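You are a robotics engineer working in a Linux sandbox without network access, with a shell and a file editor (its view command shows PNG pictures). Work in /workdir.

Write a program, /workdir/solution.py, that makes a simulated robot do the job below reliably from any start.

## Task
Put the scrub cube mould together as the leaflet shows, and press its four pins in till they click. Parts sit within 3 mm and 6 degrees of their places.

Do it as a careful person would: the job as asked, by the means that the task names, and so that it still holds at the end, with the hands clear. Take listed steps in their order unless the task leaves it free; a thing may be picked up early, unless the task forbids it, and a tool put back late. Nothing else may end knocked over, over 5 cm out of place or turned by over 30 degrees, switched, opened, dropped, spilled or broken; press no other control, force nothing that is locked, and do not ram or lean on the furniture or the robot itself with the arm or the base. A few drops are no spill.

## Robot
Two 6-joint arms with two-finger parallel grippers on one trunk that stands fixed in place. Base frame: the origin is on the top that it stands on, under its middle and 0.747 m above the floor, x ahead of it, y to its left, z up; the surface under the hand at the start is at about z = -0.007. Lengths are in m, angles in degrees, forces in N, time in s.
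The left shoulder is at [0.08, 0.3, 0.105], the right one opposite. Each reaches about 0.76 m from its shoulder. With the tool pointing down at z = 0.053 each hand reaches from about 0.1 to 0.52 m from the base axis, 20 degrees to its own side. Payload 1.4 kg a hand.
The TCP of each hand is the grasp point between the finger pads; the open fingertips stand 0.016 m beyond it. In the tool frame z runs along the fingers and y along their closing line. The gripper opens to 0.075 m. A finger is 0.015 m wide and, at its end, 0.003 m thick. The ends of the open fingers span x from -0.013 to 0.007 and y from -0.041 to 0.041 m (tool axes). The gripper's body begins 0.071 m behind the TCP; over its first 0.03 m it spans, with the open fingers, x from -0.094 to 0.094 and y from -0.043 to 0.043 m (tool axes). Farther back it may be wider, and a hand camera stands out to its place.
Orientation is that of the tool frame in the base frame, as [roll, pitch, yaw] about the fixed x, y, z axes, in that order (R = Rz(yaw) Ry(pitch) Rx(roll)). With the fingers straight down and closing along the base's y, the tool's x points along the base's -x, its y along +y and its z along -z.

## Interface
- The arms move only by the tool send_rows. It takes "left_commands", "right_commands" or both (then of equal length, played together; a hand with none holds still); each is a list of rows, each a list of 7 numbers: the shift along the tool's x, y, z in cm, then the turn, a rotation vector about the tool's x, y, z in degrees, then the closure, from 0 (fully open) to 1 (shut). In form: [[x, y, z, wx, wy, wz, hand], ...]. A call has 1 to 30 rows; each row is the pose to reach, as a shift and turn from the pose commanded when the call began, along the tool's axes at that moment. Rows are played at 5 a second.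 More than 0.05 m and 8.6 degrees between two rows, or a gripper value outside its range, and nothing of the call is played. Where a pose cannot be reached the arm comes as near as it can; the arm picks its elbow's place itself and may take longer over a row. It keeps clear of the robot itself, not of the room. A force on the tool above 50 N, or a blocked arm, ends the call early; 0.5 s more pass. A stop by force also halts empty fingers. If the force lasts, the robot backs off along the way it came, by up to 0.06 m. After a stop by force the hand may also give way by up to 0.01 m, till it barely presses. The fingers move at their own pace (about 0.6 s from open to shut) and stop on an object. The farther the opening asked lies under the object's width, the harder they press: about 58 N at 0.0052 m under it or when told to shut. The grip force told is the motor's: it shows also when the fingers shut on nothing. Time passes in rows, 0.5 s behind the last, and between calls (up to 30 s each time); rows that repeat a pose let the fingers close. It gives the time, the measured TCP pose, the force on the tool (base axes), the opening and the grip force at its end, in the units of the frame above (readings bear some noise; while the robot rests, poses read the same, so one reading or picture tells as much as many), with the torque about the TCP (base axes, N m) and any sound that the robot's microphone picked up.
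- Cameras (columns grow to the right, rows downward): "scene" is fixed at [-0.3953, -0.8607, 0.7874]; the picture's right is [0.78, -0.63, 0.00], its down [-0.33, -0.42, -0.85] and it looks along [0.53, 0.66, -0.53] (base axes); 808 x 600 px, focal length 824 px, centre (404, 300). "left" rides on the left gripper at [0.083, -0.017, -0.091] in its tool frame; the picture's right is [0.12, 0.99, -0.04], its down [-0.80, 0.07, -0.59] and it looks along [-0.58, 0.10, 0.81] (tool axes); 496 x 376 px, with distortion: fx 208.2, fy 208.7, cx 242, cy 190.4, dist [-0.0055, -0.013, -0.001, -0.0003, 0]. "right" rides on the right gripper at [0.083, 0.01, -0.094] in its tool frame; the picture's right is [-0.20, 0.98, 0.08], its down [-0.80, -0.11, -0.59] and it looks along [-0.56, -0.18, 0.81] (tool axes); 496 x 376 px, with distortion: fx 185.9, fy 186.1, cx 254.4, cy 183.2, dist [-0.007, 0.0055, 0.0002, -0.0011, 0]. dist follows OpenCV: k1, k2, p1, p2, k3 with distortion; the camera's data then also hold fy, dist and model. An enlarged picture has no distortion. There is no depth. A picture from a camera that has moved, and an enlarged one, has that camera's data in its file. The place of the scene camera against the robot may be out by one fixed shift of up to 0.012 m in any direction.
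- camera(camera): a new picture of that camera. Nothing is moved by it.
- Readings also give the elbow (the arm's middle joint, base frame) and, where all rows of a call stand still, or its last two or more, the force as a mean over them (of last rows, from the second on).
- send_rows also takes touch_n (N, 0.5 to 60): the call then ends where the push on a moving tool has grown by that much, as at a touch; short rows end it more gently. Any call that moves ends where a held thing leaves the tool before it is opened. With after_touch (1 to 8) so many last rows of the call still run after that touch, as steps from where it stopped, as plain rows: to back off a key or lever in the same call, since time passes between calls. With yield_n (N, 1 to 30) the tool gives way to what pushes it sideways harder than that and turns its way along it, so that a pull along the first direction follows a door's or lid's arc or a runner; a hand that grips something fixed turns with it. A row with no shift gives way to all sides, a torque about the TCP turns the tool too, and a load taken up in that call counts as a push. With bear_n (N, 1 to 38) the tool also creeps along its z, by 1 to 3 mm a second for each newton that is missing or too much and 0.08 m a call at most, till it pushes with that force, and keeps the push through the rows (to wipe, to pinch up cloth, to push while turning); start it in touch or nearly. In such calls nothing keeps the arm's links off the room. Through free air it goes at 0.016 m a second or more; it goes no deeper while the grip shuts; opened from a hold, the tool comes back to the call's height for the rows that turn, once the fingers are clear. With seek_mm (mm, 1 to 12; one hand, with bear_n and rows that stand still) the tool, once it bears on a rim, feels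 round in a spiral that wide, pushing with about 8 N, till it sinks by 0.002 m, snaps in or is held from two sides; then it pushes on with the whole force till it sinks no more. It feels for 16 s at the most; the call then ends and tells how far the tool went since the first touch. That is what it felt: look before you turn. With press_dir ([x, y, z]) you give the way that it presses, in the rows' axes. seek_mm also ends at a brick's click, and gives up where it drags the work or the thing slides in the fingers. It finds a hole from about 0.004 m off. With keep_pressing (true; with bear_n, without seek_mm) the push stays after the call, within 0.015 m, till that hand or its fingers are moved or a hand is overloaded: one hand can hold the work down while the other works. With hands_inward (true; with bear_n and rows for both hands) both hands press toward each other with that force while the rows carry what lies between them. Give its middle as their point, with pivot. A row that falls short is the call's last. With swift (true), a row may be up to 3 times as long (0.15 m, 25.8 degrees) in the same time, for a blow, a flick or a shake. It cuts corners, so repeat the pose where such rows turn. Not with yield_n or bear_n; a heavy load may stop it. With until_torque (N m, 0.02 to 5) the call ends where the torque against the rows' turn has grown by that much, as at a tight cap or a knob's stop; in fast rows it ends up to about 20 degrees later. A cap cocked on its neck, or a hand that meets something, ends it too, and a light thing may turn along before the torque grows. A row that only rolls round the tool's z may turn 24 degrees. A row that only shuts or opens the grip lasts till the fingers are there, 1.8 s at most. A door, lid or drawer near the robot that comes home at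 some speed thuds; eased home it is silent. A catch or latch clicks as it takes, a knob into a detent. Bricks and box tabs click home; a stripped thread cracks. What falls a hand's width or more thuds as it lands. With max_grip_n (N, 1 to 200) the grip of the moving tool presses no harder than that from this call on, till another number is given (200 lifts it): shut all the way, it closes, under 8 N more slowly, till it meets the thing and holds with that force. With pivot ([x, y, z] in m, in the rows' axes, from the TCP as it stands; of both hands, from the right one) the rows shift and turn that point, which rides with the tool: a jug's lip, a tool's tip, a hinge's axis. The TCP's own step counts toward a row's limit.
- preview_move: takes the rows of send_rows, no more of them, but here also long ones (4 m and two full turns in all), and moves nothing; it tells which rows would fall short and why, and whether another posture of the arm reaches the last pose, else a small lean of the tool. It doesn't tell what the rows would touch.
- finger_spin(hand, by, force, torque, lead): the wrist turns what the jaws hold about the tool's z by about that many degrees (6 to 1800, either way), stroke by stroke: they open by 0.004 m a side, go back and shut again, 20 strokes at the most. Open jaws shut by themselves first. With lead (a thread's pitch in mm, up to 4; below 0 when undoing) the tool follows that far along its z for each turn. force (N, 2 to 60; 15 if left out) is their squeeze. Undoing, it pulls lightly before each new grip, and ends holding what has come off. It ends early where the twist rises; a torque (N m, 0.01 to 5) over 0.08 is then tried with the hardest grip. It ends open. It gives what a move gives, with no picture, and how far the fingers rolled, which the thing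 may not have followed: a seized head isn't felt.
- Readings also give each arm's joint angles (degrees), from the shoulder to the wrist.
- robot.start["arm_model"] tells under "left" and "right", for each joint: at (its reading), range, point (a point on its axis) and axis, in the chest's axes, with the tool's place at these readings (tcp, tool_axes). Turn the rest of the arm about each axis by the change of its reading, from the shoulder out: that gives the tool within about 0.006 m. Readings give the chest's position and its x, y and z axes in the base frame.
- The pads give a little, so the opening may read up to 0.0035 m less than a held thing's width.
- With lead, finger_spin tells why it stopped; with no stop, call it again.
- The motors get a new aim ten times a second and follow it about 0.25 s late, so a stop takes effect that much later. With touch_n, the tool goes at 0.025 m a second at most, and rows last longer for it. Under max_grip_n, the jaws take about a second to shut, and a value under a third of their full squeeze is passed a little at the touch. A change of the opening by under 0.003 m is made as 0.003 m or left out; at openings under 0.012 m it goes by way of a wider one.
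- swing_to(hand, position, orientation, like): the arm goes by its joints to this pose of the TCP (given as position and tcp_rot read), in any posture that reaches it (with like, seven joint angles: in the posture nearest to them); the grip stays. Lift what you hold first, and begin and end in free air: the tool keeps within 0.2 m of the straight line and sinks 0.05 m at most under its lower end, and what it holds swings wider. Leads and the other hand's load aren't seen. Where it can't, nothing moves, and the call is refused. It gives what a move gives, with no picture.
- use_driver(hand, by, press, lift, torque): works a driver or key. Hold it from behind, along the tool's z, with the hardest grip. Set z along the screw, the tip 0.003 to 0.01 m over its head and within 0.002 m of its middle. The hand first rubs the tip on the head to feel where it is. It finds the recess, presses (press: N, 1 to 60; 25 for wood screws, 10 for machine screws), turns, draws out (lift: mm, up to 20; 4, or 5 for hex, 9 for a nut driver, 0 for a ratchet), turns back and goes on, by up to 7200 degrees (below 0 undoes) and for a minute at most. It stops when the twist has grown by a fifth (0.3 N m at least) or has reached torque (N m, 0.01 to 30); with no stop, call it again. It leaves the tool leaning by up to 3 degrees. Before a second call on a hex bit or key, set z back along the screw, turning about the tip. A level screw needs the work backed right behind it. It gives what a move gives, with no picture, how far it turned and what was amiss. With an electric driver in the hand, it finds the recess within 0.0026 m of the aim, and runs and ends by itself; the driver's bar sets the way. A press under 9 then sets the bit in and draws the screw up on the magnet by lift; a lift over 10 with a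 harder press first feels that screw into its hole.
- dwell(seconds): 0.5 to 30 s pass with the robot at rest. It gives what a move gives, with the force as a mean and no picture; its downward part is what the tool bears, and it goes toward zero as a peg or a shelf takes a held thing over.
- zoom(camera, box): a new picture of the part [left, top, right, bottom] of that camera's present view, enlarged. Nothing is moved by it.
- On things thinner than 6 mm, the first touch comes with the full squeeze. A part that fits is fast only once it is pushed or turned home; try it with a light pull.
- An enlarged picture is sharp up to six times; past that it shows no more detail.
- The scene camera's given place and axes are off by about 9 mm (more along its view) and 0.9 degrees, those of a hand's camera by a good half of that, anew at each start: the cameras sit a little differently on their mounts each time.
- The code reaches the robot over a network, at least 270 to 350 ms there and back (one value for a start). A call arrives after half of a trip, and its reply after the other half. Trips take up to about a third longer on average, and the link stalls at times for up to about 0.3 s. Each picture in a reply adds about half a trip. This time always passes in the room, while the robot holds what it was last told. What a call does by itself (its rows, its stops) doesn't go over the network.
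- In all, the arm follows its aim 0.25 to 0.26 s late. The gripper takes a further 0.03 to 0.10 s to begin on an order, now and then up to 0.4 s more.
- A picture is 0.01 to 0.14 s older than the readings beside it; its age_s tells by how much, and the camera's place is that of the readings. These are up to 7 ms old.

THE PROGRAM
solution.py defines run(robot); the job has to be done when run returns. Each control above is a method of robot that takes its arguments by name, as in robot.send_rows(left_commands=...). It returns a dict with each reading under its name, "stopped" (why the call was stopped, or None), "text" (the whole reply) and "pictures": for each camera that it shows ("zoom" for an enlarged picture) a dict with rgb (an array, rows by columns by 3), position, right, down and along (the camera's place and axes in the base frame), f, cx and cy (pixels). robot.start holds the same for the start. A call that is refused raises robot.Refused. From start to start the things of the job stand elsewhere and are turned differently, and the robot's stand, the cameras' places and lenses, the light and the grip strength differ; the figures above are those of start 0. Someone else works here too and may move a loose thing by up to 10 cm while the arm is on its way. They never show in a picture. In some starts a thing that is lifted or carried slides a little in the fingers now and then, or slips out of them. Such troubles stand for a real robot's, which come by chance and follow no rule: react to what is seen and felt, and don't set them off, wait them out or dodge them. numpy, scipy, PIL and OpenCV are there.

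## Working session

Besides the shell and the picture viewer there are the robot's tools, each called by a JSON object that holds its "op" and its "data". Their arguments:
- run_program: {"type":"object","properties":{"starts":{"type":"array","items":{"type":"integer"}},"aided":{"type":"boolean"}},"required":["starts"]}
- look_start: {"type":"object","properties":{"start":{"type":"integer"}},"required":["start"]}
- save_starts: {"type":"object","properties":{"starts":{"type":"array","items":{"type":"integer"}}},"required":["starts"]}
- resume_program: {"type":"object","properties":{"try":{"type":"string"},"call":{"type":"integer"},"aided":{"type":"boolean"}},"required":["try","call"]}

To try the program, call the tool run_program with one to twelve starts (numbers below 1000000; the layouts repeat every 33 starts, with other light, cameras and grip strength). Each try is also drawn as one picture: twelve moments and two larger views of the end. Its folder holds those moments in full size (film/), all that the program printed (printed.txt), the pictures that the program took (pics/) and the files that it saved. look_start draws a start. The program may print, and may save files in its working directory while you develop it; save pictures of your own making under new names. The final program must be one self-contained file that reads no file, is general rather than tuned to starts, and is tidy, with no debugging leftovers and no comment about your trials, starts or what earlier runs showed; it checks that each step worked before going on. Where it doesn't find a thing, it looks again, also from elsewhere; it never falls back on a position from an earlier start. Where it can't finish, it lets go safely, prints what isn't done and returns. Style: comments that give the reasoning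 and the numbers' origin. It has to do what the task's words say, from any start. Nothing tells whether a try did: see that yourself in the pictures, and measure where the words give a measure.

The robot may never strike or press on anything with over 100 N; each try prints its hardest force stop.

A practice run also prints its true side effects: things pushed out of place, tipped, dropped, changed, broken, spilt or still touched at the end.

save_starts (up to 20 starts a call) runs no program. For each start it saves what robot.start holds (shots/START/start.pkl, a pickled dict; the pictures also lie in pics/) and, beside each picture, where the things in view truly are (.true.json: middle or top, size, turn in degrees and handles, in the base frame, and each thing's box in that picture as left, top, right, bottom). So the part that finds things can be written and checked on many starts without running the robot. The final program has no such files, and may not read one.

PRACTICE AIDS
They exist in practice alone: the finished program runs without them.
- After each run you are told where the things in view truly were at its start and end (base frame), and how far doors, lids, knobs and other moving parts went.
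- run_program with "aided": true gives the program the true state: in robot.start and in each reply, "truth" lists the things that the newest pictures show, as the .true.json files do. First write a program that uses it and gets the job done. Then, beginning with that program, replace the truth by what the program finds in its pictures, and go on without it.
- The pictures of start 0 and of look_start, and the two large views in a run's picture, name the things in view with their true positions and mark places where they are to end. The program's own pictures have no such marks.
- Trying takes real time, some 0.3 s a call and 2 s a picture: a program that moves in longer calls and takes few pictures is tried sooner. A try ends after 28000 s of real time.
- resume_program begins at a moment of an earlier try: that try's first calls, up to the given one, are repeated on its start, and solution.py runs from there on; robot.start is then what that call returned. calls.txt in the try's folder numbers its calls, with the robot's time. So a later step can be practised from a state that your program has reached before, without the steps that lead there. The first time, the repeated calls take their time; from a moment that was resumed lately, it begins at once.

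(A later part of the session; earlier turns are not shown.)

```bash
cd /workdir && wc -l src/* && cat build.sh && cat src/a_kin.py src/b_shapes.py
```

```text
   92 src/a_kin.py
  171 src/b_shapes.py
  206 src/c_vision.py
  214 src/d_arm.py
  105 src/e_room.py
  187 src/f_find.py
  205 src/g_bench.py
   83 src/h_plan.py
  216 src/i_hands.py
  183 src/j_job.py
   46 src/z_log.py
 1708 total
#!/bin/bash
# usage: build.sh file1 file2 ... -> dev solution.py with logger
cat "$@" src/z_log.py > solution.py && python3 -m py_compile solution.py
"""Put the scrub cube mould together and press its four pins home.

The fits are closer than the arms' readings are true, so the hand cameras do the measuring. Edge models of the
parts are fitted to the pictures: first the base's, from several sides, which tells how each arm errs; then each
part's before it is gripped; then the held part's and the mould's in one picture, to steer the one into the other.
Lengths are in m and angles in radians unless MM or DEG stands beside them. Poses are 4 x 4 matrices.
"""
import contextlib
import copy
import itertools
import math
from typing import NamedTuple

import cv2
import numpy as np
from numpy.linalg import inv
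from scipy.optimize import least_squares
from scipy.spatial.transform import Rotation

MM, DEG = 0.001, math.pi / 180
X, Y, Z = 0, 1, 2


class Setback(Exception):
    """A step has not worked; it may on another attempt."""


# ---------------------------------------------------------------- poses

def norm(v):
    return np.linalg.norm(v, axis=-1)


def unit(v):
    return np.asarray(v, float) / np.expand_dims(norm(v) + 1e-12, -1)


def frame(axes=np.eye(3), origin=(0, 0, 0)):
    pose = np.zeros(np.broadcast_shapes(np.shape(axes)[:-2], np.shape(origin)[:-1]) + (4, 4))
    pose[..., :3, :3], pose[..., :3, 3], pose[..., 3, 3] = axes, origin, 1
    return pose


def shift(x=0.0, y=0.0, z=0.0):
    return frame(origin=np.stack(np.broadcast_arrays(x, y, z), -1))


def turn(axis, angle):
    pose = frame(origin=np.zeros(np.shape(angle) + (3,)))
    i, j = (axis + 1) % 3, (axis + 2) % 3
    pose[..., i, i] = pose[..., j, j] = np.cos(angle)
    pose[..., j, i], pose[..., i, j] = np.sin(angle), -np.sin(angle)
    return pose


def motion(x):
    """The pose given by a shift and a rotation vector; twist is the reverse."""
    return frame(cv2.Rodrigues(np.array(x[3:6], float))[0], x[:3])


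def twist(pose):
    return np.concatenate([pose[..., :3, 3], Rotation.from_matrix(pose[..., :3, :3]).as_rotvec()], -1)


def nudged(pose, x):
    """The pose shifted along the room's axes and turned about them, round its own origin; gap is the reverse."""
    return frame(motion(x)[:3, :3] @ pose[:3, :3], pose[:3, 3] + x[:3])


def gap(pose, goal):
    return twist(frame(goal[:3, :3] @ pose[:3, :3].T, goal[:3, 3] - pose[:3, 3]))


def straight(pose, goal, length, angle):
    """Poses on the straight way to the goal, no farther apart than this."""
    way = gap(pose, goal)
    count = math.ceil(max(norm(way[:3]) / length, norm(way[3:]) / angle) + 1e-6)
    return np.array([nudged(pose, way * k / count) for k in range(1, count + 1)])


def apply(pose, points):
    moved = np.asarray(points, float) @ np.swapaxes(pose[..., :3, :3], -1, -2)
    return moved + (pose[:3, 3] if pose.ndim == 2 else pose[..., None, :3, 3])


def grid(*values):
    """Every combination of the values, one array for each argument."""
    return np.array(list(itertools.product(*values)), float).T


def yaw_of(pose):
    return math.atan2(pose[Y, X], pose[X, X])


# ---------------------------------------------------------------- the kit

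# Sizes in mm of a kit of scale 1, measured on enlarged pictures; a kit's own scale is found at run time.
# Base: origin in the middle of its top, x along the grooves. Plate: origin in the middle of its foot, x along it.
BASE_HALF = (108.4, 105.4)
BASE_HEIGHT = 18.0
GROOVE_DEPTH = 10.0
CHAMFER = 1.1
GROOVES = [(-63.3, 10.7), (-20.1, 4.7), (20.1, 4.7), (63.3, 10.7)]  # middle, width
GROOVE_HALF_LENGTH = 99.0
HOLE = (83.4, 88.4)
HOLE_RADIUS = 4.4
NOTCH_DEPTH = 18.3
LEAD_IN = (1.6, 4.0)
UP_NOTCHES = [(-83.4, 11.4), (-40.2, 5.4), (0.0, 5.4), (40.2, 5.4), (83.4, 11.4)]
DOWN_NOTCHES = [(-63.3, 11.2), (-20.1, 5.2), (20.1, 5.2), (63.3, 11.2)]
EAR = (101.4, 10.0, 10.0)  # outer end, half width, height
# Pin: origin in the middle of its head, z toward the head's top. Profiles are given as (radius, z).
HEAD_RADIUS, HEAD_HALF, SHAFT_RADIUS, PIN_TIP = 9.03, 15.6, 4.0, -35.6
PIN_HEAD = [(7.7, -HEAD_HALF), (HEAD_RADIUS, -13.8), (HEAD_RADIUS, 12.4), (7.1, HEAD_HALF)]
PIN_SHAFT = [(2.5, PIN_TIP), (SHAFT_RADIUS, -32.6), (SHAFT_RADIUS, -HEAD_HALF)]
PIN_PROUD = 10.0  # how far above its place a pin rests before it is pressed
TRAY = (116.5, 118.5, 5.0, 10.0)  # half length, half width, heights of the floor and the rim
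TRAY_SLOTS = (-40.0, 3.0, 46.0, 89.0)
RACK = (-88.0, 96.0, 11.0, 29.0)  # middle, half length, half width, top
RACK_HOLES = (-75.0, -25.0, 25.0, 75.0)
# In the leaflet's order: colour, half length, thickness, height, whether the notches open upward, whether it has ears.
PLATES = {"side wall": ("purple", 98.4, 10.0, 46.2, True, False), "long divider": ("green", 98.4, 4.0, 46.2, True, False),
          "end wall": ("blue", 75.3, 10.0, 36.2, False, True), "cross divider": ("yellow", 75.3, 4.0, 36.2, False, False)}


class Shape:
    """Points along a part's edges, each with the two faces that meet there; boxes that fill it; hulls that hold it."""

    def __init__(self, name, colour, scale):
        self.name, self.colour, self.unit = name, colour, scale * MM
        self.rows, self.boxes, self.hulls = [], [], []

    def edge(self, a, b, n1, n2, convex=True, spacing=2.5):
        a, b, n1, n2 = (np.array(v, float) for v in (a, b, n1, n2))
        n1, n2, along = unit(n1), unit(n2), unit(b - a)
        sign = -1.0 if convex else 1.0
        into1, into2 = sign * unit(n2 - n1 * (n1 @ n2)), sign * unit(n1 - n2 * (n1 @ n2))
        count = max(1, round(norm(b - a) / spacing))
        for k in range(count):
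            self.rows.append([(a + (b - a) * (k + 0.5) / count) * self.unit, along, n1, n2, into1, into2])

    def prism(self, outline, half):
        """A plate with this anticlockwise x-z outline, from y = -half to half."""
        outline = np.array(outline, float)
        steps = np.roll(outline, -1, 0) - outline
        normals = [(dz, 0, -dx) for dx, dz in steps]
        for i, (x, z) in enumerate(outline):
            x2, z2 = outline[i] + steps[i]
            for side in (-1, 1):
                self.edge((x, side * half, z), (x2, side * half, z2), normals[i], (0, side, 0))
            convex = steps[i - 1][0] * steps[i][1] > steps[i - 1][1] * steps[i][0]
            self.edge((x, 0.7 - half, z), (x, half - 0.7, z), normals[i - 1], normals[i], convex, 1.0)

    def mouth(self, corners, top, spacing=2.5):
        """A chamfered opening in a top face; corners run anticlockwise round its bore."""
        for a, b in zip(corners, np.roll(corners, -1, 0)):
            inward = unit([a[1] - b[1], b[0] - a[0], 0])
            slope = inward + (0, 0, 1)
            self.edge((*a, top - CHAMFER), (*b, top - CHAMFER), slope, inward, True, spacing)
            self.edge((*a, top) - CHAMFER * inward, (*b, top) - CHAMFER * inward, (0, 0, 1), slope, True, spacing)

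    def hole(self, x, y, top):
        turn = np.linspace(0, 2 * np.pi, 20, endpoint=False)
        self.mouth(np.c_[x + HOLE_RADIUS * np.cos(turn), y + HOLE_RADIUS * np.sin(turn)], top)

    def finish(self):
        self.points, self.along, self.n1, self.n2, self.into1, self.into2 = np.reshape(self.rows, (-1, 6, 3)).swapaxes(0, 1)
        self.boxes, self.hulls = (np.reshape(boxes, (-1, 2, 3)) * self.unit for boxes in (self.boxes, self.hulls))
        return self


def base_shape(scale):
    shape = Shape("base", "white", scale)
    a, b = BASE_HALF
    for side in (-1, 1):
        shape.edge((-a, side * b, 0), (a, side * b, 0), (0, 0, 1), (0, side, 0))
        shape.edge((side * a, -b, 0), (side * a, b, 0), (0, 0, 1), (side, 0, 0))
        for other in (-1, 1):
            shape.hole(side * HOLE[0], other * HOLE[1], 0)
    for y, width in GROOVES:
        shape.mouth(np.array([(-1, -1), (1, -1), (1, 1), (-1, 1)]) * (GROOVE_HALF_LENGTH, width / 2) + (0, y), 0, 3.5)
    shape.boxes.append([(-a, -b, -BASE_HEIGHT), (a, b, -CHAMFER)])
    shape.hulls.append([(-a, -b, -BASE_HEIGHT), (a, b, 0)])
    return shape.finish()


def plate_shape(name, scale):
    colour, half_length, thickness, height, notches_up, ears = PLATES[name]
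    shape = Shape(name, colour, scale)
    half = thickness / 2
    outline, left = [(-half_length, 0)], -half_length
    boxes = [(-half_length, half_length, NOTCH_DEPTH, height)]
    for x, width in UP_NOTCHES if notches_up else DOWN_NOTCHES:
        a, b = x - width / 2, x + width / 2
        outline += [(a - LEAD_IN[0], 0), (a, LEAD_IN[1]), (a, NOTCH_DEPTH), (b, NOTCH_DEPTH), (b, LEAD_IN[1]), (b + LEAD_IN[0], 0)]
        boxes += [(left, a, LEAD_IN[1], NOTCH_DEPTH + 1), (left + LEAD_IN[0], a - LEAD_IN[0], 0, NOTCH_DEPTH)]
        left = b
    boxes += [(left, half_length, LEAD_IN[1], NOTCH_DEPTH + 1), (left + LEAD_IN[0], half_length, 0, NOTCH_DEPTH)]
    outline += [(half_length, 0), (half_length, height), (-half_length, height)]
    if notches_up:
        outline = [(x, height - z) for x, z in outline[::-1]]
        boxes = [(a, b, height - top, height - foot) for a, b, foot, top in boxes]
    shape.prism(outline, half)
    shape.boxes = [[(a, -half, foot), (b, half, top)] for a, b, foot, top in boxes]
    shape.hulls.append([(-half_length, -half, 0), (half_length, half, height)])
    if ears:
        for a, b in ((-EAR[0], -half_length), (half_length, EAR[0])):
            shape.prism([(a, 0), (b, 0), (b, EAR[2]), (a, EAR[2])], EAR[1])
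            shape.hole(math.copysign(HOLE[1], a), 0, EAR[2])
            shape.boxes.append([(a, -EAR[1], 0), (b, EAR[1], EAR[2] - CHAMFER)])
            shape.hulls.append([(a, -EAR[1], 0), (b, EAR[1], EAR[2])])
    shape.half_length, shape.thickness, shape.height = np.array([half_length, thickness, height]) * shape.unit
    return shape.finish()


def pin_shape(scale):
    shape = Shape("pin", "red", scale)
    for profile in (PIN_HEAD, PIN_SHAFT):
        rim = [(r, 0, z) for r, z in profile]
        normals = [(0, 0, -1), *[(dz, 0, -dr) for dr, dz in np.diff(profile, axis=0)], (0, 0, 1)]
        for angle in np.arange(0, 360, 10) * DEG:
            here, following = (apply(turn(Z, angle + step * DEG), rim) for step in (0, 10))
            before, after = (apply(turn(Z, angle + step * DEG), normals) for step in (-5, 5))
            for i in range(len(rim) - (profile is PIN_SHAFT)):
                shape.edge(here[i], following[i], after[i], after[i + 1], spacing=0.7)
            for i in range(1, len(rim)):
                shape.edge(here[i - 1], here[i], before[i], after[i], spacing=0.7)
    shape.boxes += [[(-x, -y, -14), (x, y, 12.4)] for x, y in ((6.2, 6.2), (8, 3.5), (3.5, 8))]
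    shape.hulls += [[(-r, -r, foot), (r, r, HEAD_HALF)] for r, foot in ((8.5, -HEAD_HALF), (SHAFT_RADIUS, PIN_TIP))]
    shape.thickness = 2 * HEAD_RADIUS * shape.unit
    return shape.finish()


def tray_shape(scale):
    """The tray of the long plates, with its rim, their holders and the pins' rack; x runs along the plates."""
    shape = Shape("tray", None, scale)
    a, b, floor, rim = TRAY
    shape.hulls = [[(-a, -b, 0), (a, b, floor)], [(-RACK[1], RACK[0] - RACK[2], 0), (RACK[1], RACK[0] + RACK[2], RACK[3])],
                   [(-a, -b, 0), (a, 4 - b, rim)], [(-a, b - 4, 0), (a, b, rim)],
                   [(-a, -b, 0), (4 - a, b, rim)], [(a - 4, -b, 0), (a, b, rim)]]
    shape.hulls += [[(x - 7, y - 8, 0), (x + 7, y + 8, 18)] for x in (-42, 42) for y in TRAY_SLOTS]
    return shape.finish()


def fingertips_shape(width):
    """The ends of the two fingers as their own camera sees them, in the tool's frame."""
    shape = Shape("fingertips", "black", 1.0)
    for side in (-1, 1):
        y = side * width / 2 / MM
        shape.edge((7, y + side * 3.2, 14.5), (7, y + side * 6.8, -6), (1, 0, 0), (0, side, 0.15), spacing=1.5)
        shape.edge((7, y + side, 16), (7, y + side * 2, 16), (1, 0, 0), (0, 0, 1), spacing=0.2)
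        shape.edge((5, y, 15.5), (-3, y, 15.5), (0, -side, 0), (0, 0, 1), spacing=1.0)
        shape.edge((-6.3, y, 13), (-21.7, y, -6), (0, -side, 0), (-1, 0, 1), spacing=1.7)
    return shape.finish()


class Part(NamedTuple):
    shape: Shape
    pose: np.ndarray


def hulls_of(parts):
    return [(part.pose, low, high) for part in parts for low, high in part.shape.hulls]
```

```bash
cd /workdir && cat src/c_vision.py src/d_arm.py
```

```text
# ---------------------------------------------------------------- pictures

def colour_strength(rgb, colour):
    """Grows with the light on a face of this colour, and is nil on other colours."""
    r, g, b = rgb[..., 0], rgb[..., 1], rgb[..., 2]
    if colour == "any":
        strength = 20 * np.sqrt(rgb + 10)
    elif colour == "white":
        strength = (r + g + b) / 3 - 0.7 * (rgb.max(-1) - rgb.min(-1))
    elif colour == "black":
        strength = 255 - rgb.max(-1)
    elif colour == "purple":
        strength = np.minimum(b - g, 4 * (r - g))
    elif colour == "green":
        strength = g - np.maximum(r, b)
    elif colour == "blue":
        strength = np.minimum(b - r, 4 * np.minimum(g - r, b - g))
    elif colour == "yellow":
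        strength = np.minimum(g, 3 * r - 2 * g) - b
    else:
        strength = r - g - np.abs(g - b)
    return np.maximum(strength, 0)


class Picture:
    def __init__(self, data, gains=(1, 1, 1)):
        self.rgb = data["rgb"].astype(np.float32) * np.float32(gains)
        self.size = np.array(self.rgb.shape[1::-1])
        self.f, self.centre = data["f"], np.array([data["cx"], data["cy"]]) - 0.5
        axes = np.c_[data["right"], data["down"], data["along"]]
        self.pose = frame(Rotation.from_matrix(axes).as_matrix(), data["position"])
        self.hidden = np.zeros(self.rgb.shape[:2], np.uint8)
        self.maps = {}
        self.index = dbg_index()

    def strength(self, colour, blur=0.6):
        if (colour, blur) not in self.maps:
            self.maps[colour, blur] = colour_strength(cv2.GaussianBlur(self.rgb, (0, 0), blur), colour)
        return self.maps[colour, blur]

    def pixels(self, in_camera):
        return in_camera[..., :2] / np.maximum(in_camera[..., 2:], 0.005) * self.f + self.centre

    def project(self, points):
        return self.pixels(apply(inv(self.pose), points))

    def ray(self, uv):
        return unit(self.pose[:3, :3] @ np.r_[(np.asarray(uv) - self.centre) / self.f, 1.0])

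    def hide(self, in_camera, margin):
        """Mark what a convex piece of the gripper covers; the fingertips are about 0.13 m from the camera."""
        hull = cv2.convexHull(np.int32(self.pixels(in_camera).round()))
        cv2.fillConvexPoly(self.hidden, hull, 1)
        cv2.polylines(self.hidden, [hull], True, 1, round(2 * margin / 0.13 * self.f) + 1)

    def shows(self, uv, margin=3):
        inside = np.all((uv > margin) & (uv < self.size - 1 - margin), -1)
        at = np.clip(uv, 0, self.size - 1).round().astype(int)
        return inside & (self.hidden[at[..., 1], at[..., 0]] == 0)


def sample(image, uv):
    flat = np.float32(uv).reshape(-1, uv.shape[-2], 2)
    values = cv2.remap(image, flat, None, cv2.INTER_LINEAR, borderMode=cv2.BORDER_REPLICATE)
    return values.reshape(uv.shape[:-1] + image.shape[2:])


def blocked(eye, points, boxes):
    """Which sight lines from the eye to the points pass through one of the boxes."""
    rays = points - eye
    rays = np.where(np.abs(rays) < 1e-9, 1e-9, rays)[:, None]
    a, b = (boxes[:, 0] + 0.2 * MM - eye) / rays, (boxes[:, 1] - 0.2 * MM - eye) / rays
    enter, leave = np.minimum(a, b).max(2), np.maximum(a, b).min(2)
    return np.any((enter < leave) & (enter < 1) & (leave > 0), 1)


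class Outline:
    """The edge points of a shape that a picture should show, with the way in which its colour falls off at each."""

    def __init__(self, picture, shape, pose, others=()):
        self.picture, self.colour = picture, shape.colour
        eye = apply(inv(pose), picture.pose[:3, 3])
        sight = eye - shape.points
        front1, front2 = (shape.n1 * sight).sum(1) > 0, (shape.n2 * sight).sum(1) > 0
        # Light comes from above: of two visible faces the one that looks more upward is the brighter.
        brighter = (shape.n1 - shape.n2) @ pose[Z, :3]
        convex = (shape.into1 * shape.n2).sum(1) < 0
        crease = (shape.n1 * shape.n2).sum(1) < 0.75 if shape.name == "pin" else np.abs(brighter) > 0.5
        use = np.where(front1 & front2, crease, (front1 | front2) & convex)
        points = apply(pose, shape.points)
        index = np.flatnonzero(use & picture.shows(picture.project(points)))
        index = index[~blocked(eye, shape.points[index], shape.boxes)]
        for other, other_pose in others:
            # Other parts are taken a little thick, as an edge right beside one can't be told from that part's own.
            boxes = other.boxes + np.array([[-MM], [MM]]) * (other.name != "base")
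            index = index[~blocked(apply(inv(other_pose), picture.pose[:3, 3]), apply(inv(other_pose), points[index]), boxes)]
        self.points, points = shape.points[index], points[index]
        self.uv = picture.project(points)
        into = np.where(np.where(front1 & front2, brighter > 0, front1)[:, None], shape.into1, shape.into2)
        along, into = (picture.project(points + MM * way[index] @ pose[:3, :3].T) - self.uv for way in (shape.along, into))
        normals = unit(along[:, ::-1] * (1, -1))
        self.normals = normals * np.where((normals * into).sum(1) > 0, -1, 1)[:, None]

    def match(self, reach):
        """Look up to reach pixels across each edge for the place where the colour falls off most."""
        self.found = np.zeros(len(self.uv), bool)
        self.target = np.zeros(len(self.uv))
        if len(self.uv) < 5:
            return self
        step = 0.5 if reach <= 6 else 1.0
        offsets = np.arange(-reach - 2 * step, reach + 2.1 * step, step)
        # A pin is glossy and its shaft grey, so once its red has been found, any change of colour marks its edges.
        glossy = self.colour == "red" and reach <= 6
        image = self.picture.strength("any", 0.9) if glossy else self.picture.strength(self.colour, 0.6 if reach <= 6 else 1.2)
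        profile = sample(image, self.uv[:, None] + offsets[:, None] * self.normals[:, None])
        fall = (profile[:, :-2] - profile[:, 2:]) / (2 * step)
        fall = norm(fall) - 1 if glossy else fall
        middle, offsets = fall[:, 1:-1], offsets[2:-2]
        peaks = np.where((middle >= fall[:, :-2]) & (middle >= fall[:, 2:]), middle, 0)
        best = (peaks * np.exp(-0.7 * (offsets / reach) ** 2)).argmax(1)
        rows = np.arange(len(best))
        a, b, c = fall[rows, best], peaks[rows, best], fall[rows, best + 2]
        shift = offsets[best] + step * np.clip(0.5 * (c - a) / np.maximum(2 * b - a - c, 1e-6), -0.5, 0.5)
        self.found = b > max(2.5, 0.12 * np.percentile(b, 85))
        self.target = (self.uv * self.normals).sum(1) + shift
        return self

    def misses(self, pose):
        """Pixels by which the matched edges are missed with the shape at this pose."""
        return ((self.picture.project(apply(pose, self.points)) * self.normals).sum(1) - self.target)[self.found]


# Pixels. Neighbouring points of an edge err alike, so each counts for less than its own scatter of 0.3 would say.
EDGE_NOISE = 1.2


def fit(pictures, members, guess, doubts, reach, others=()):
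    """Lay the edges of a rigid group of shapes on those in the pictures.

    members and others are lists of (shape, pose), the members' poses in the group's frame; others only hide things.
    doubts tells how far the guess may be out along and about its own axes (mm, degrees), reach how far from the
    guess edges are looked for (mm). Gives the group's pose and the share of its edges that were found there.
    """
    # A seventh unknown is the part of a pixel by which blur and shading make every outline too wide or too narrow.
    prior = np.diag(np.r_[doubts * np.repeat([MM, DEG], 3), 0.5] ** -2.0)
    pixels = reach * MM * max(picture.f / norm(picture.pose[:3, 3] - guess[:3, 3]) for picture in pictures)
    reaches = [*np.geomspace(max(pixels, 3), 2.5, 2 + round(2 * math.log(max(pixels, 3) / 2.5))), 2.5]
    x = np.zeros(7)
    for pixels in reaches:
        placed = [(shape, guess @ motion(x) @ offset) for shape, offset in members]
        outlines = [(Outline(picture, *placed[i], [*placed[:i], *placed[i + 1:], *others]).match(pixels), members[i][1])
                    for picture in pictures for i in range(len(members))]

        def misses(x):
            pose = guess @ motion(x)
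            return np.concatenate([outline.misses(pose @ offset) for outline, offset in outlines]) + x[6]

        for _ in range(3):
            missed = misses(x)
            slopes = np.stack([(misses(x + step) - missed) / 1e-6 for step in 1e-6 * np.eye(7)])
            weighted = slopes / (1 + (2.5 * missed / pixels) ** 2) ** 2 / EDGE_NOISE ** 2
            x -= np.linalg.solve(weighted @ slopes.T + prior, weighted @ missed + prior @ x)
    keep("fit", x=x, guess=guess, doubts=doubts, reach=reach, members=[(s.name, p) for s, p in members], others=[(s.name, p) for s, p in others], uv=[(o.picture.index, np.float32(o.uv), o.found) for o, _ in outlines])
    return guess @ motion(x), np.sum(1 / (1 + (misses(x) / 1.4) ** 4)) / max(20, sum(len(outline.uv) for outline, _ in outlines))


def best_fit(pictures, shape, guesses, doubts, reach, others=()):
    fits = [fit(pictures, [Part(shape, np.eye(4))], guess, doubts, reach, others) for guess in guesses]
    return max(fits, key=lambda result: result[1])


TABLE = ((0.0, -0.6), (0.5, 0.8))  # the part of the table that the arms reach, short of the leaflet


def on_table(points):
    return np.all((points[..., :2] > TABLE[0]) & (points[..., :2] < TABLE[1]), -1)


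def sweep(picture, image, height, pitch, yaws, respond, least, count):
    """Search a level plane of the table for a pattern, at these yaws.

    respond gets the image laid on the plane, pitch apart and NaN where unseen, and scores each place. Gives the best
    places that score more than least and lie well apart, as (score, pose).
    """
    seen = np.where(picture.hidden > 0, np.nan, image).astype(np.float32)
    table = grid(np.arange(TABLE[0][X], TABLE[1][X], 0.02), np.arange(TABLE[0][Y], TABLE[1][Y], 0.02), [height]).T
    table = table[picture.shows(picture.project(table))]
    peaks = []
    for yaw in yaws if len(table) else ():
        corners = apply(turn(Z, -yaw), table)
        plane = turn(Z, yaw) @ frame(origin=corners.min(0) - (0.02, 0.02, 0))
        to_camera = (inv(picture.pose) @ plane)[:3, [X, Y, 3]] * (pitch, pitch, 1)
        to_pixels = np.array([[picture.f, 0, picture.centre[0]], [0, picture.f, picture.centre[1]], [0, 0, 1]]) @ to_camera
        size = ((np.ptp(corners[:, :2], axis=0) + 0.04) / pitch).astype(int)
        scores = respond(cv2.warpPerspective(seen, to_pixels, size, flags=cv2.INTER_LINEAR | cv2.WARP_INVERSE_MAP,
                                             borderValue=math.nan))
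        rows, columns = np.nonzero((scores == cv2.dilate(scores, np.ones((9, 25)))) & (scores > least))
        places = apply(plane, np.c_[columns, rows, 0 * rows] * pitch)
        peaks += zip(scores[rows, columns][on_table(places)], places[on_table(places)], itertools.repeat(yaw))
    best = []
    for score, place, yaw in sorted(peaks, key=lambda peak: -peak[0]):
        if len(best) < count and all(np.any(np.abs(apply(inv(pose), place)[:2]) > (0.11, 0.008)) for _, pose in best):
            best.append((score, shift(*place) @ turn(Z, yaw)))
    return best


# ---------------------------------------------------------------- the arms

# From arm_model, with the upper arm upright, the forearm level and the tool down: for each joint the step from the
# joint before, its axis, and its reading in that posture. The seven readings include one of a joint that isn't there.
JOINTS = [0, 1, 3, 4, 5, 6]
SHOULDER_REACH, UPPER_ARM, FOREARM, WRIST_DROP = 0.02, 0.264, (0.245, 0.060), 0.074
LINKS = [(shift(), Z), (shift(x=SHOULDER_REACH), Y), (shift(z=UPPER_ARM), Y), (shift(FOREARM[0], 0, FOREARM[1]), Y),
         (shift(z=-WRIST_DROP), X), (shift(), Z)]
UPRIGHT = np.array([0, 0, 90, 90, 90, 0]) * DEG
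WRIST_TO_TOOL = shift(-0.044, 0, -0.1663) @ turn(Y, math.pi)
FULL_OPENING = 0.075
FINGERTIP = 0.016
# The links' weights (link, centre, kg) are estimates; how far each joint sags beyond its reading for each N m of
# their torque was fitted to hand-camera pictures of the base.
WEIGHTS = [(1, (0, 0, 0.132), 1.2), (2, (0.122, 0, 0.03), 0.9), (3, (0.04, 0, -0.074), 0.45), (4, (0, 0, -0.035), 0.35),
           (5, (0, 0, -0.086), 0.6)]
SAG = np.array([0, 0.08, 0.08, 0.38, 0.8, 0]) * DEG
STIFFNESS = np.array([80, 80, 80, 10, 10, 10])  # N m for each radian that a joint lags its command, measured by pressing


class Arm:
    """One arm. Poses given to it and told by it are true ones, as far as its calibration knows."""

    def __init__(self, robot, hand):
        self.robot, self.hand = robot, hand
        start, side = robot.start, 1 if hand == "left" else -1
        model = start["arm_model"][hand]
        self.senses = np.array([-side, 1, 1, 1, side, side])
        self.limits = np.array(model["range"])[JOINTS] * DEG
        self.shoulder = shift(model["point"][0][X], model["point"][0][Y], start["chest position"][Z])
        self.joint_errors, self.mount_error, self.foot_error = np.zeros(6), np.eye(4), np.eye(4)
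        self.calibrated, self.gains = False, np.ones(3)
        self.opening, self.held, self.hold = FULL_OPENING, None, None  # hold: the held part's pose in the tool
        self.command, self.heard_click = None, False
        self.read(start)
        self.lens = Picture(start["pictures"][hand])
        self.told_mount = inv(self.reading) @ self.lens.pose

    def links(self, joints):
        """The frames of the six links and of the tool."""
        angles, frames = (joints - UPRIGHT) * self.senses, [self.shoulder]
        for i, (step, axis) in enumerate(LINKS):
            frames.append(frames[-1] @ step @ turn(axis, angles[..., i]))
        return frames[1:] + [frames[-1] @ WRIST_TO_TOOL]

    def pose_at(self, joints):
        return self.links(joints)[-1]

    def joints_for(self, pose):
        """The one posture, elbow up, that the joints' ranges may allow; NaN where the arm is too short."""
        wrist = inv(self.shoulder) @ pose @ inv(WRIST_TO_TOOL)
        heading = np.arctan2(wrist[..., Y, 3], wrist[..., X, 3])
        w = turn(Z, -heading) @ wrist
        pitch, roll = np.arctan2(w[..., 0, 2], w[..., 2, 2]), -np.arcsin(np.clip(w[..., 1, 2], -1, 1))
        spin = np.arctan2(w[..., 1, 0], w[..., 1, 1])
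        out, up = w[..., X, 3] - SHOULDER_REACH + WRIST_DROP * np.sin(pitch), w[..., Z, 3] + WRIST_DROP * np.cos(pitch)
        span = np.hypot(out, up)
        cosine = (UPPER_ARM ** 2 + span ** 2 - norm(FOREARM) ** 2) / (2 * UPPER_ARM * span)
        upper = np.arctan2(out, up) - np.where(np.abs(cosine) < 1, np.arccos(np.clip(cosine, -1, 1)), np.nan)
        fore = math.atan2(FOREARM[1], FOREARM[0]) - np.arctan2(up - UPPER_ARM * np.cos(upper), out - UPPER_ARM * np.sin(upper))
        return np.stack([heading, upper, fore - upper, pitch - fore, roll, spin], -1) * self.senses + UPRIGHT

    def slack(self, joints):
        """How far a true posture is from the nearest end of a joint's range."""
        read = joints - self.joint_errors
        return np.nan_to_num(np.minimum(read - self.limits[:, 0], self.limits[:, 1] - read).min(-1), nan=-1.0)

    def torques(self, joints, loads):
        """The torques about the joints from forces on the links, each given as (link, point in it, force)."""
        links, torques = self.links(joints), np.zeros(6)
        origins = np.array([link[:3, 3] for link in links[:6]])
        axes = np.array([link[:3, axis] for link, (_, axis) in zip(links, LINKS)]) * self.senses[:, None]
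        for link, point, force in loads:
            torques += (np.cross(apply(links[link], point) - origins, force) * axes).sum(1) * (np.arange(6) <= link)
        return torques

    def sag(self, joints):
        return SAG * self.torques(joints, [(link, centre, (0, 0, -9.81 * mass)) for link, centre, mass in WEIGHTS])

    @property
    def joints(self):
        read = self.joints_for(self.reading)
        return read + self.joint_errors + self.sag(read)

    @property
    def pose(self):
        return self.pose_at(self.joints)

    @property
    def mount(self):
        return self.told_mount @ self.mount_error

    def reading_for(self, joints):
        read = joints - self.joint_errors
        return self.pose_at(read - self.sag(read))

    def read(self, reply):
        axes = Rotation.from_euler("xyz", reply[self.hand + "_tcp_rot"], degrees=True).as_matrix()
        self.reading = self.foot_error @ frame(axes, reply[self.hand + "_position"])
        self.width, self.force = reply[self.hand + "_gripper_width"], np.array(reply[self.hand + "_force"])
        self.heard_click |= any(word in str(reply.get("heard")) for word in ("click", "snap"))
        self.reply = reply

    def anchor(self):
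        """Rows count from the commanded pose, which isn't told, at the start or after a stop; this sets it."""
        self.command, told = self.reading, inv(self.foot_error) @ self.reading
        angles = Rotation.from_matrix(told[:3, :3]).as_euler("xyz", degrees=True)
        self.read(self.robot.swing_to(hand=self.hand, position=told[:3, 3].tolist(), orientation=angles.tolist()))

    def restand(self, change):
        """Take it that the whole arm stands this much elsewhere on the table."""
        self.foot_error, self.shoulder, self.reading, self.command = (
            change @ pose for pose in (self.foot_error, self.shoulder, self.reading, self.command))

    def play(self, commands, **options):
        """Send these commanded poses as rows."""
        if self.command is None:
            self.anchor()
        # A way that begins where the tool is may begin more than a row's length from where it was told to be.
        commands = [*straight(self.command, commands[0], 0.04, 8 * DEG), *commands[1:]]
        # Twenty rows turn by less than half a turn, so their rotation vectors don't wrap round.
        for first in range(0, len(commands), 20):
            part = np.array(commands[first:first + 20])
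            steps = twist(inv(self.command) @ part)
            rows = np.c_[steps[:, :3] * 100, steps[:, 3:] / DEG, np.full(len(part), 1 - self.opening / FULL_OPENING)]
            self.read(self.robot.send_rows(**{self.hand + "_commands": rows.tolist()}, **options))
            self.command = part[-1]
            if self.reply["stopped"] or "out of reach" in self.reply["text"]:
                dbg("STOP", self.reply["stopped"], [l for l in self.reply["text"].split("\n") if not l.startswith(("left_", "right_", "chest", "time"))])
                self.command = None
                raise Setback(f"the {self.hand} arm was stopped: {self.reply['stopped'] or 'out of reach'}")

    def steps(self, start, end, length=0.03, angle=7 * DEG):
        """Postures on the joints' straight way, with the tool moving no farther than this between them."""
        poses = self.pose_at(np.linspace(start, end, 11))
        moves = twist(inv(poses[:-1]) @ poses[1:])
        count = math.ceil(10 * max(norm(moves[:, :3]).max() / length, norm(moves[:, 3:]).max() / angle) + 1e-6)
        return np.linspace(start, end, count + 1)[1:]

    def follow(self, postures):
        way = np.concatenate([self.steps(a, b) for a, b in zip([self.joints] + postures, postures)])
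        self.play([self.reading_for(joints) for joints in (*way, way[-1], way[-1])])
        # After a long turn the wrist may still be on its way.
        for _ in range(3):
            if norm(gap(self.reading, self.command)[3:]) > 1.7 * DEG:
                self.play([self.command] * 2)

    def slide(self, goal, step=0.01):
        """Go straight to a nearby pose."""
        postures = self.joints_for(straight(self.pose, goal, step, 5 * DEG))
        if self.slack(postures).min() < 0:
            raise Setback(f"the {self.hand} arm doesn't reach")
        self.play([self.reading_for(joints) for joints in postures])

    def nudge(self, goal):
        """Make up for the millimetres by which friction keeps the tool from its command."""
        # Correcting it all, or the least tilt, would only make the sticking joints hunt.
        way = gap(self.pose, goal)
        way[3:5] *= np.abs(way[3:5]) > 0.6 * DEG
        self.play([nudged(self.command, 0.8 * way)])

    def sink(self, goal, beyond):
        """Lower the command slowly to this far under the goal's height, keeping the side steps that nudges have added."""
        depth = self.command[Z, 3] - self.reading[Z, 3] + self.pose[Z, 3] - goal[Z, 3] + beyond
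        self.play(straight(self.command, shift(z=-depth) @ self.command, 0.003, DEG))

    def push(self, joints, forces):
        """Command the soft joints so far beyond this posture that the fingertips press down with each force in turn."""
        lead = self.torques(joints, [(6, (0, 0, FINGERTIP), (0, 0, -1))]) / STIFFNESS
        self.play(self.pose_at(np.clip(joints + np.outer(forces, lead), *(self.limits + (DEG, -DEG)).T)))

    def set_opening(self, opening, **options):
        if self.command is None:
            self.anchor()
        self.opening = opening
        self.play([self.command] * 3, **options)

    def look(self, around=None):
        """A picture without distortion; enlarged to show little more than these points, if any are given."""
        size = self.lens.size
        low, high = np.zeros(2), size
        if around is not None:
            uv = self.lens.pixels(apply(inv(self.pose @ self.mount), around))
            part = size * np.clip(((np.ptp(uv, axis=0) + 30) / size).max(), 1 / 5, 1)
            low = np.clip((uv.min(0) + uv.max(0) - part) / 2, 0, size - part)
            high = low + part
        reply = self.robot.zoom(camera=self.hand, box=[int(v) for v in (*low, *high)])
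        picture = Picture(reply["pictures"]["zoom"], self.gains)
        self.reading = self.foot_error @ picture.pose @ inv(self.told_mount)
        picture.pose = self.pose @ self.mount
        for piece in gripper_pieces(self.width):
            if around is not None and self.held is not None:
                # Of what lies between the fingers, only their fronts hide anything.
                picture.hide(apply(inv(self.mount), piece[piece[:, X] > 0]), 0.5 * MM)
            else:
                picture.hide(apply(inv(self.mount), piece), 1.5 * MM if self.calibrated else 6 * MM)
        keep("pic", pose=picture.pose, gains=self.gains, mount=self.mount, width=self.width, hand=self.hand, hidden=np.packbits(picture.hidden))
        return picture


def finger_section(z):
    """A finger at this z of the tool, measured on pictures (mm): its front, its back and its thickness."""
    return 7.0, np.interp(z, (-63, -52, -10, 16), (-88, -88, -27, -4)), np.interp(z, (-63, -53, -11, 16), (24, 24, 7.7, 3))


def gripper_pieces(width):
    """The corners of convex pieces that make up what the hand's camera sees of its gripper."""
    pieces = [grid((-92, 11), (-50, 50), (-88, -58)).T * MM]
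    for side, ends in itertools.product((-1, 1), ((16, -11), (-11, -53, -63))):
        pieces.append(np.array([(x, side * (width / 2 / MM + y), z) for z in ends for x in finger_section(z)[:2]
                                for y in (0, finger_section(z)[2] + 1)]) * MM)
    return pieces
```

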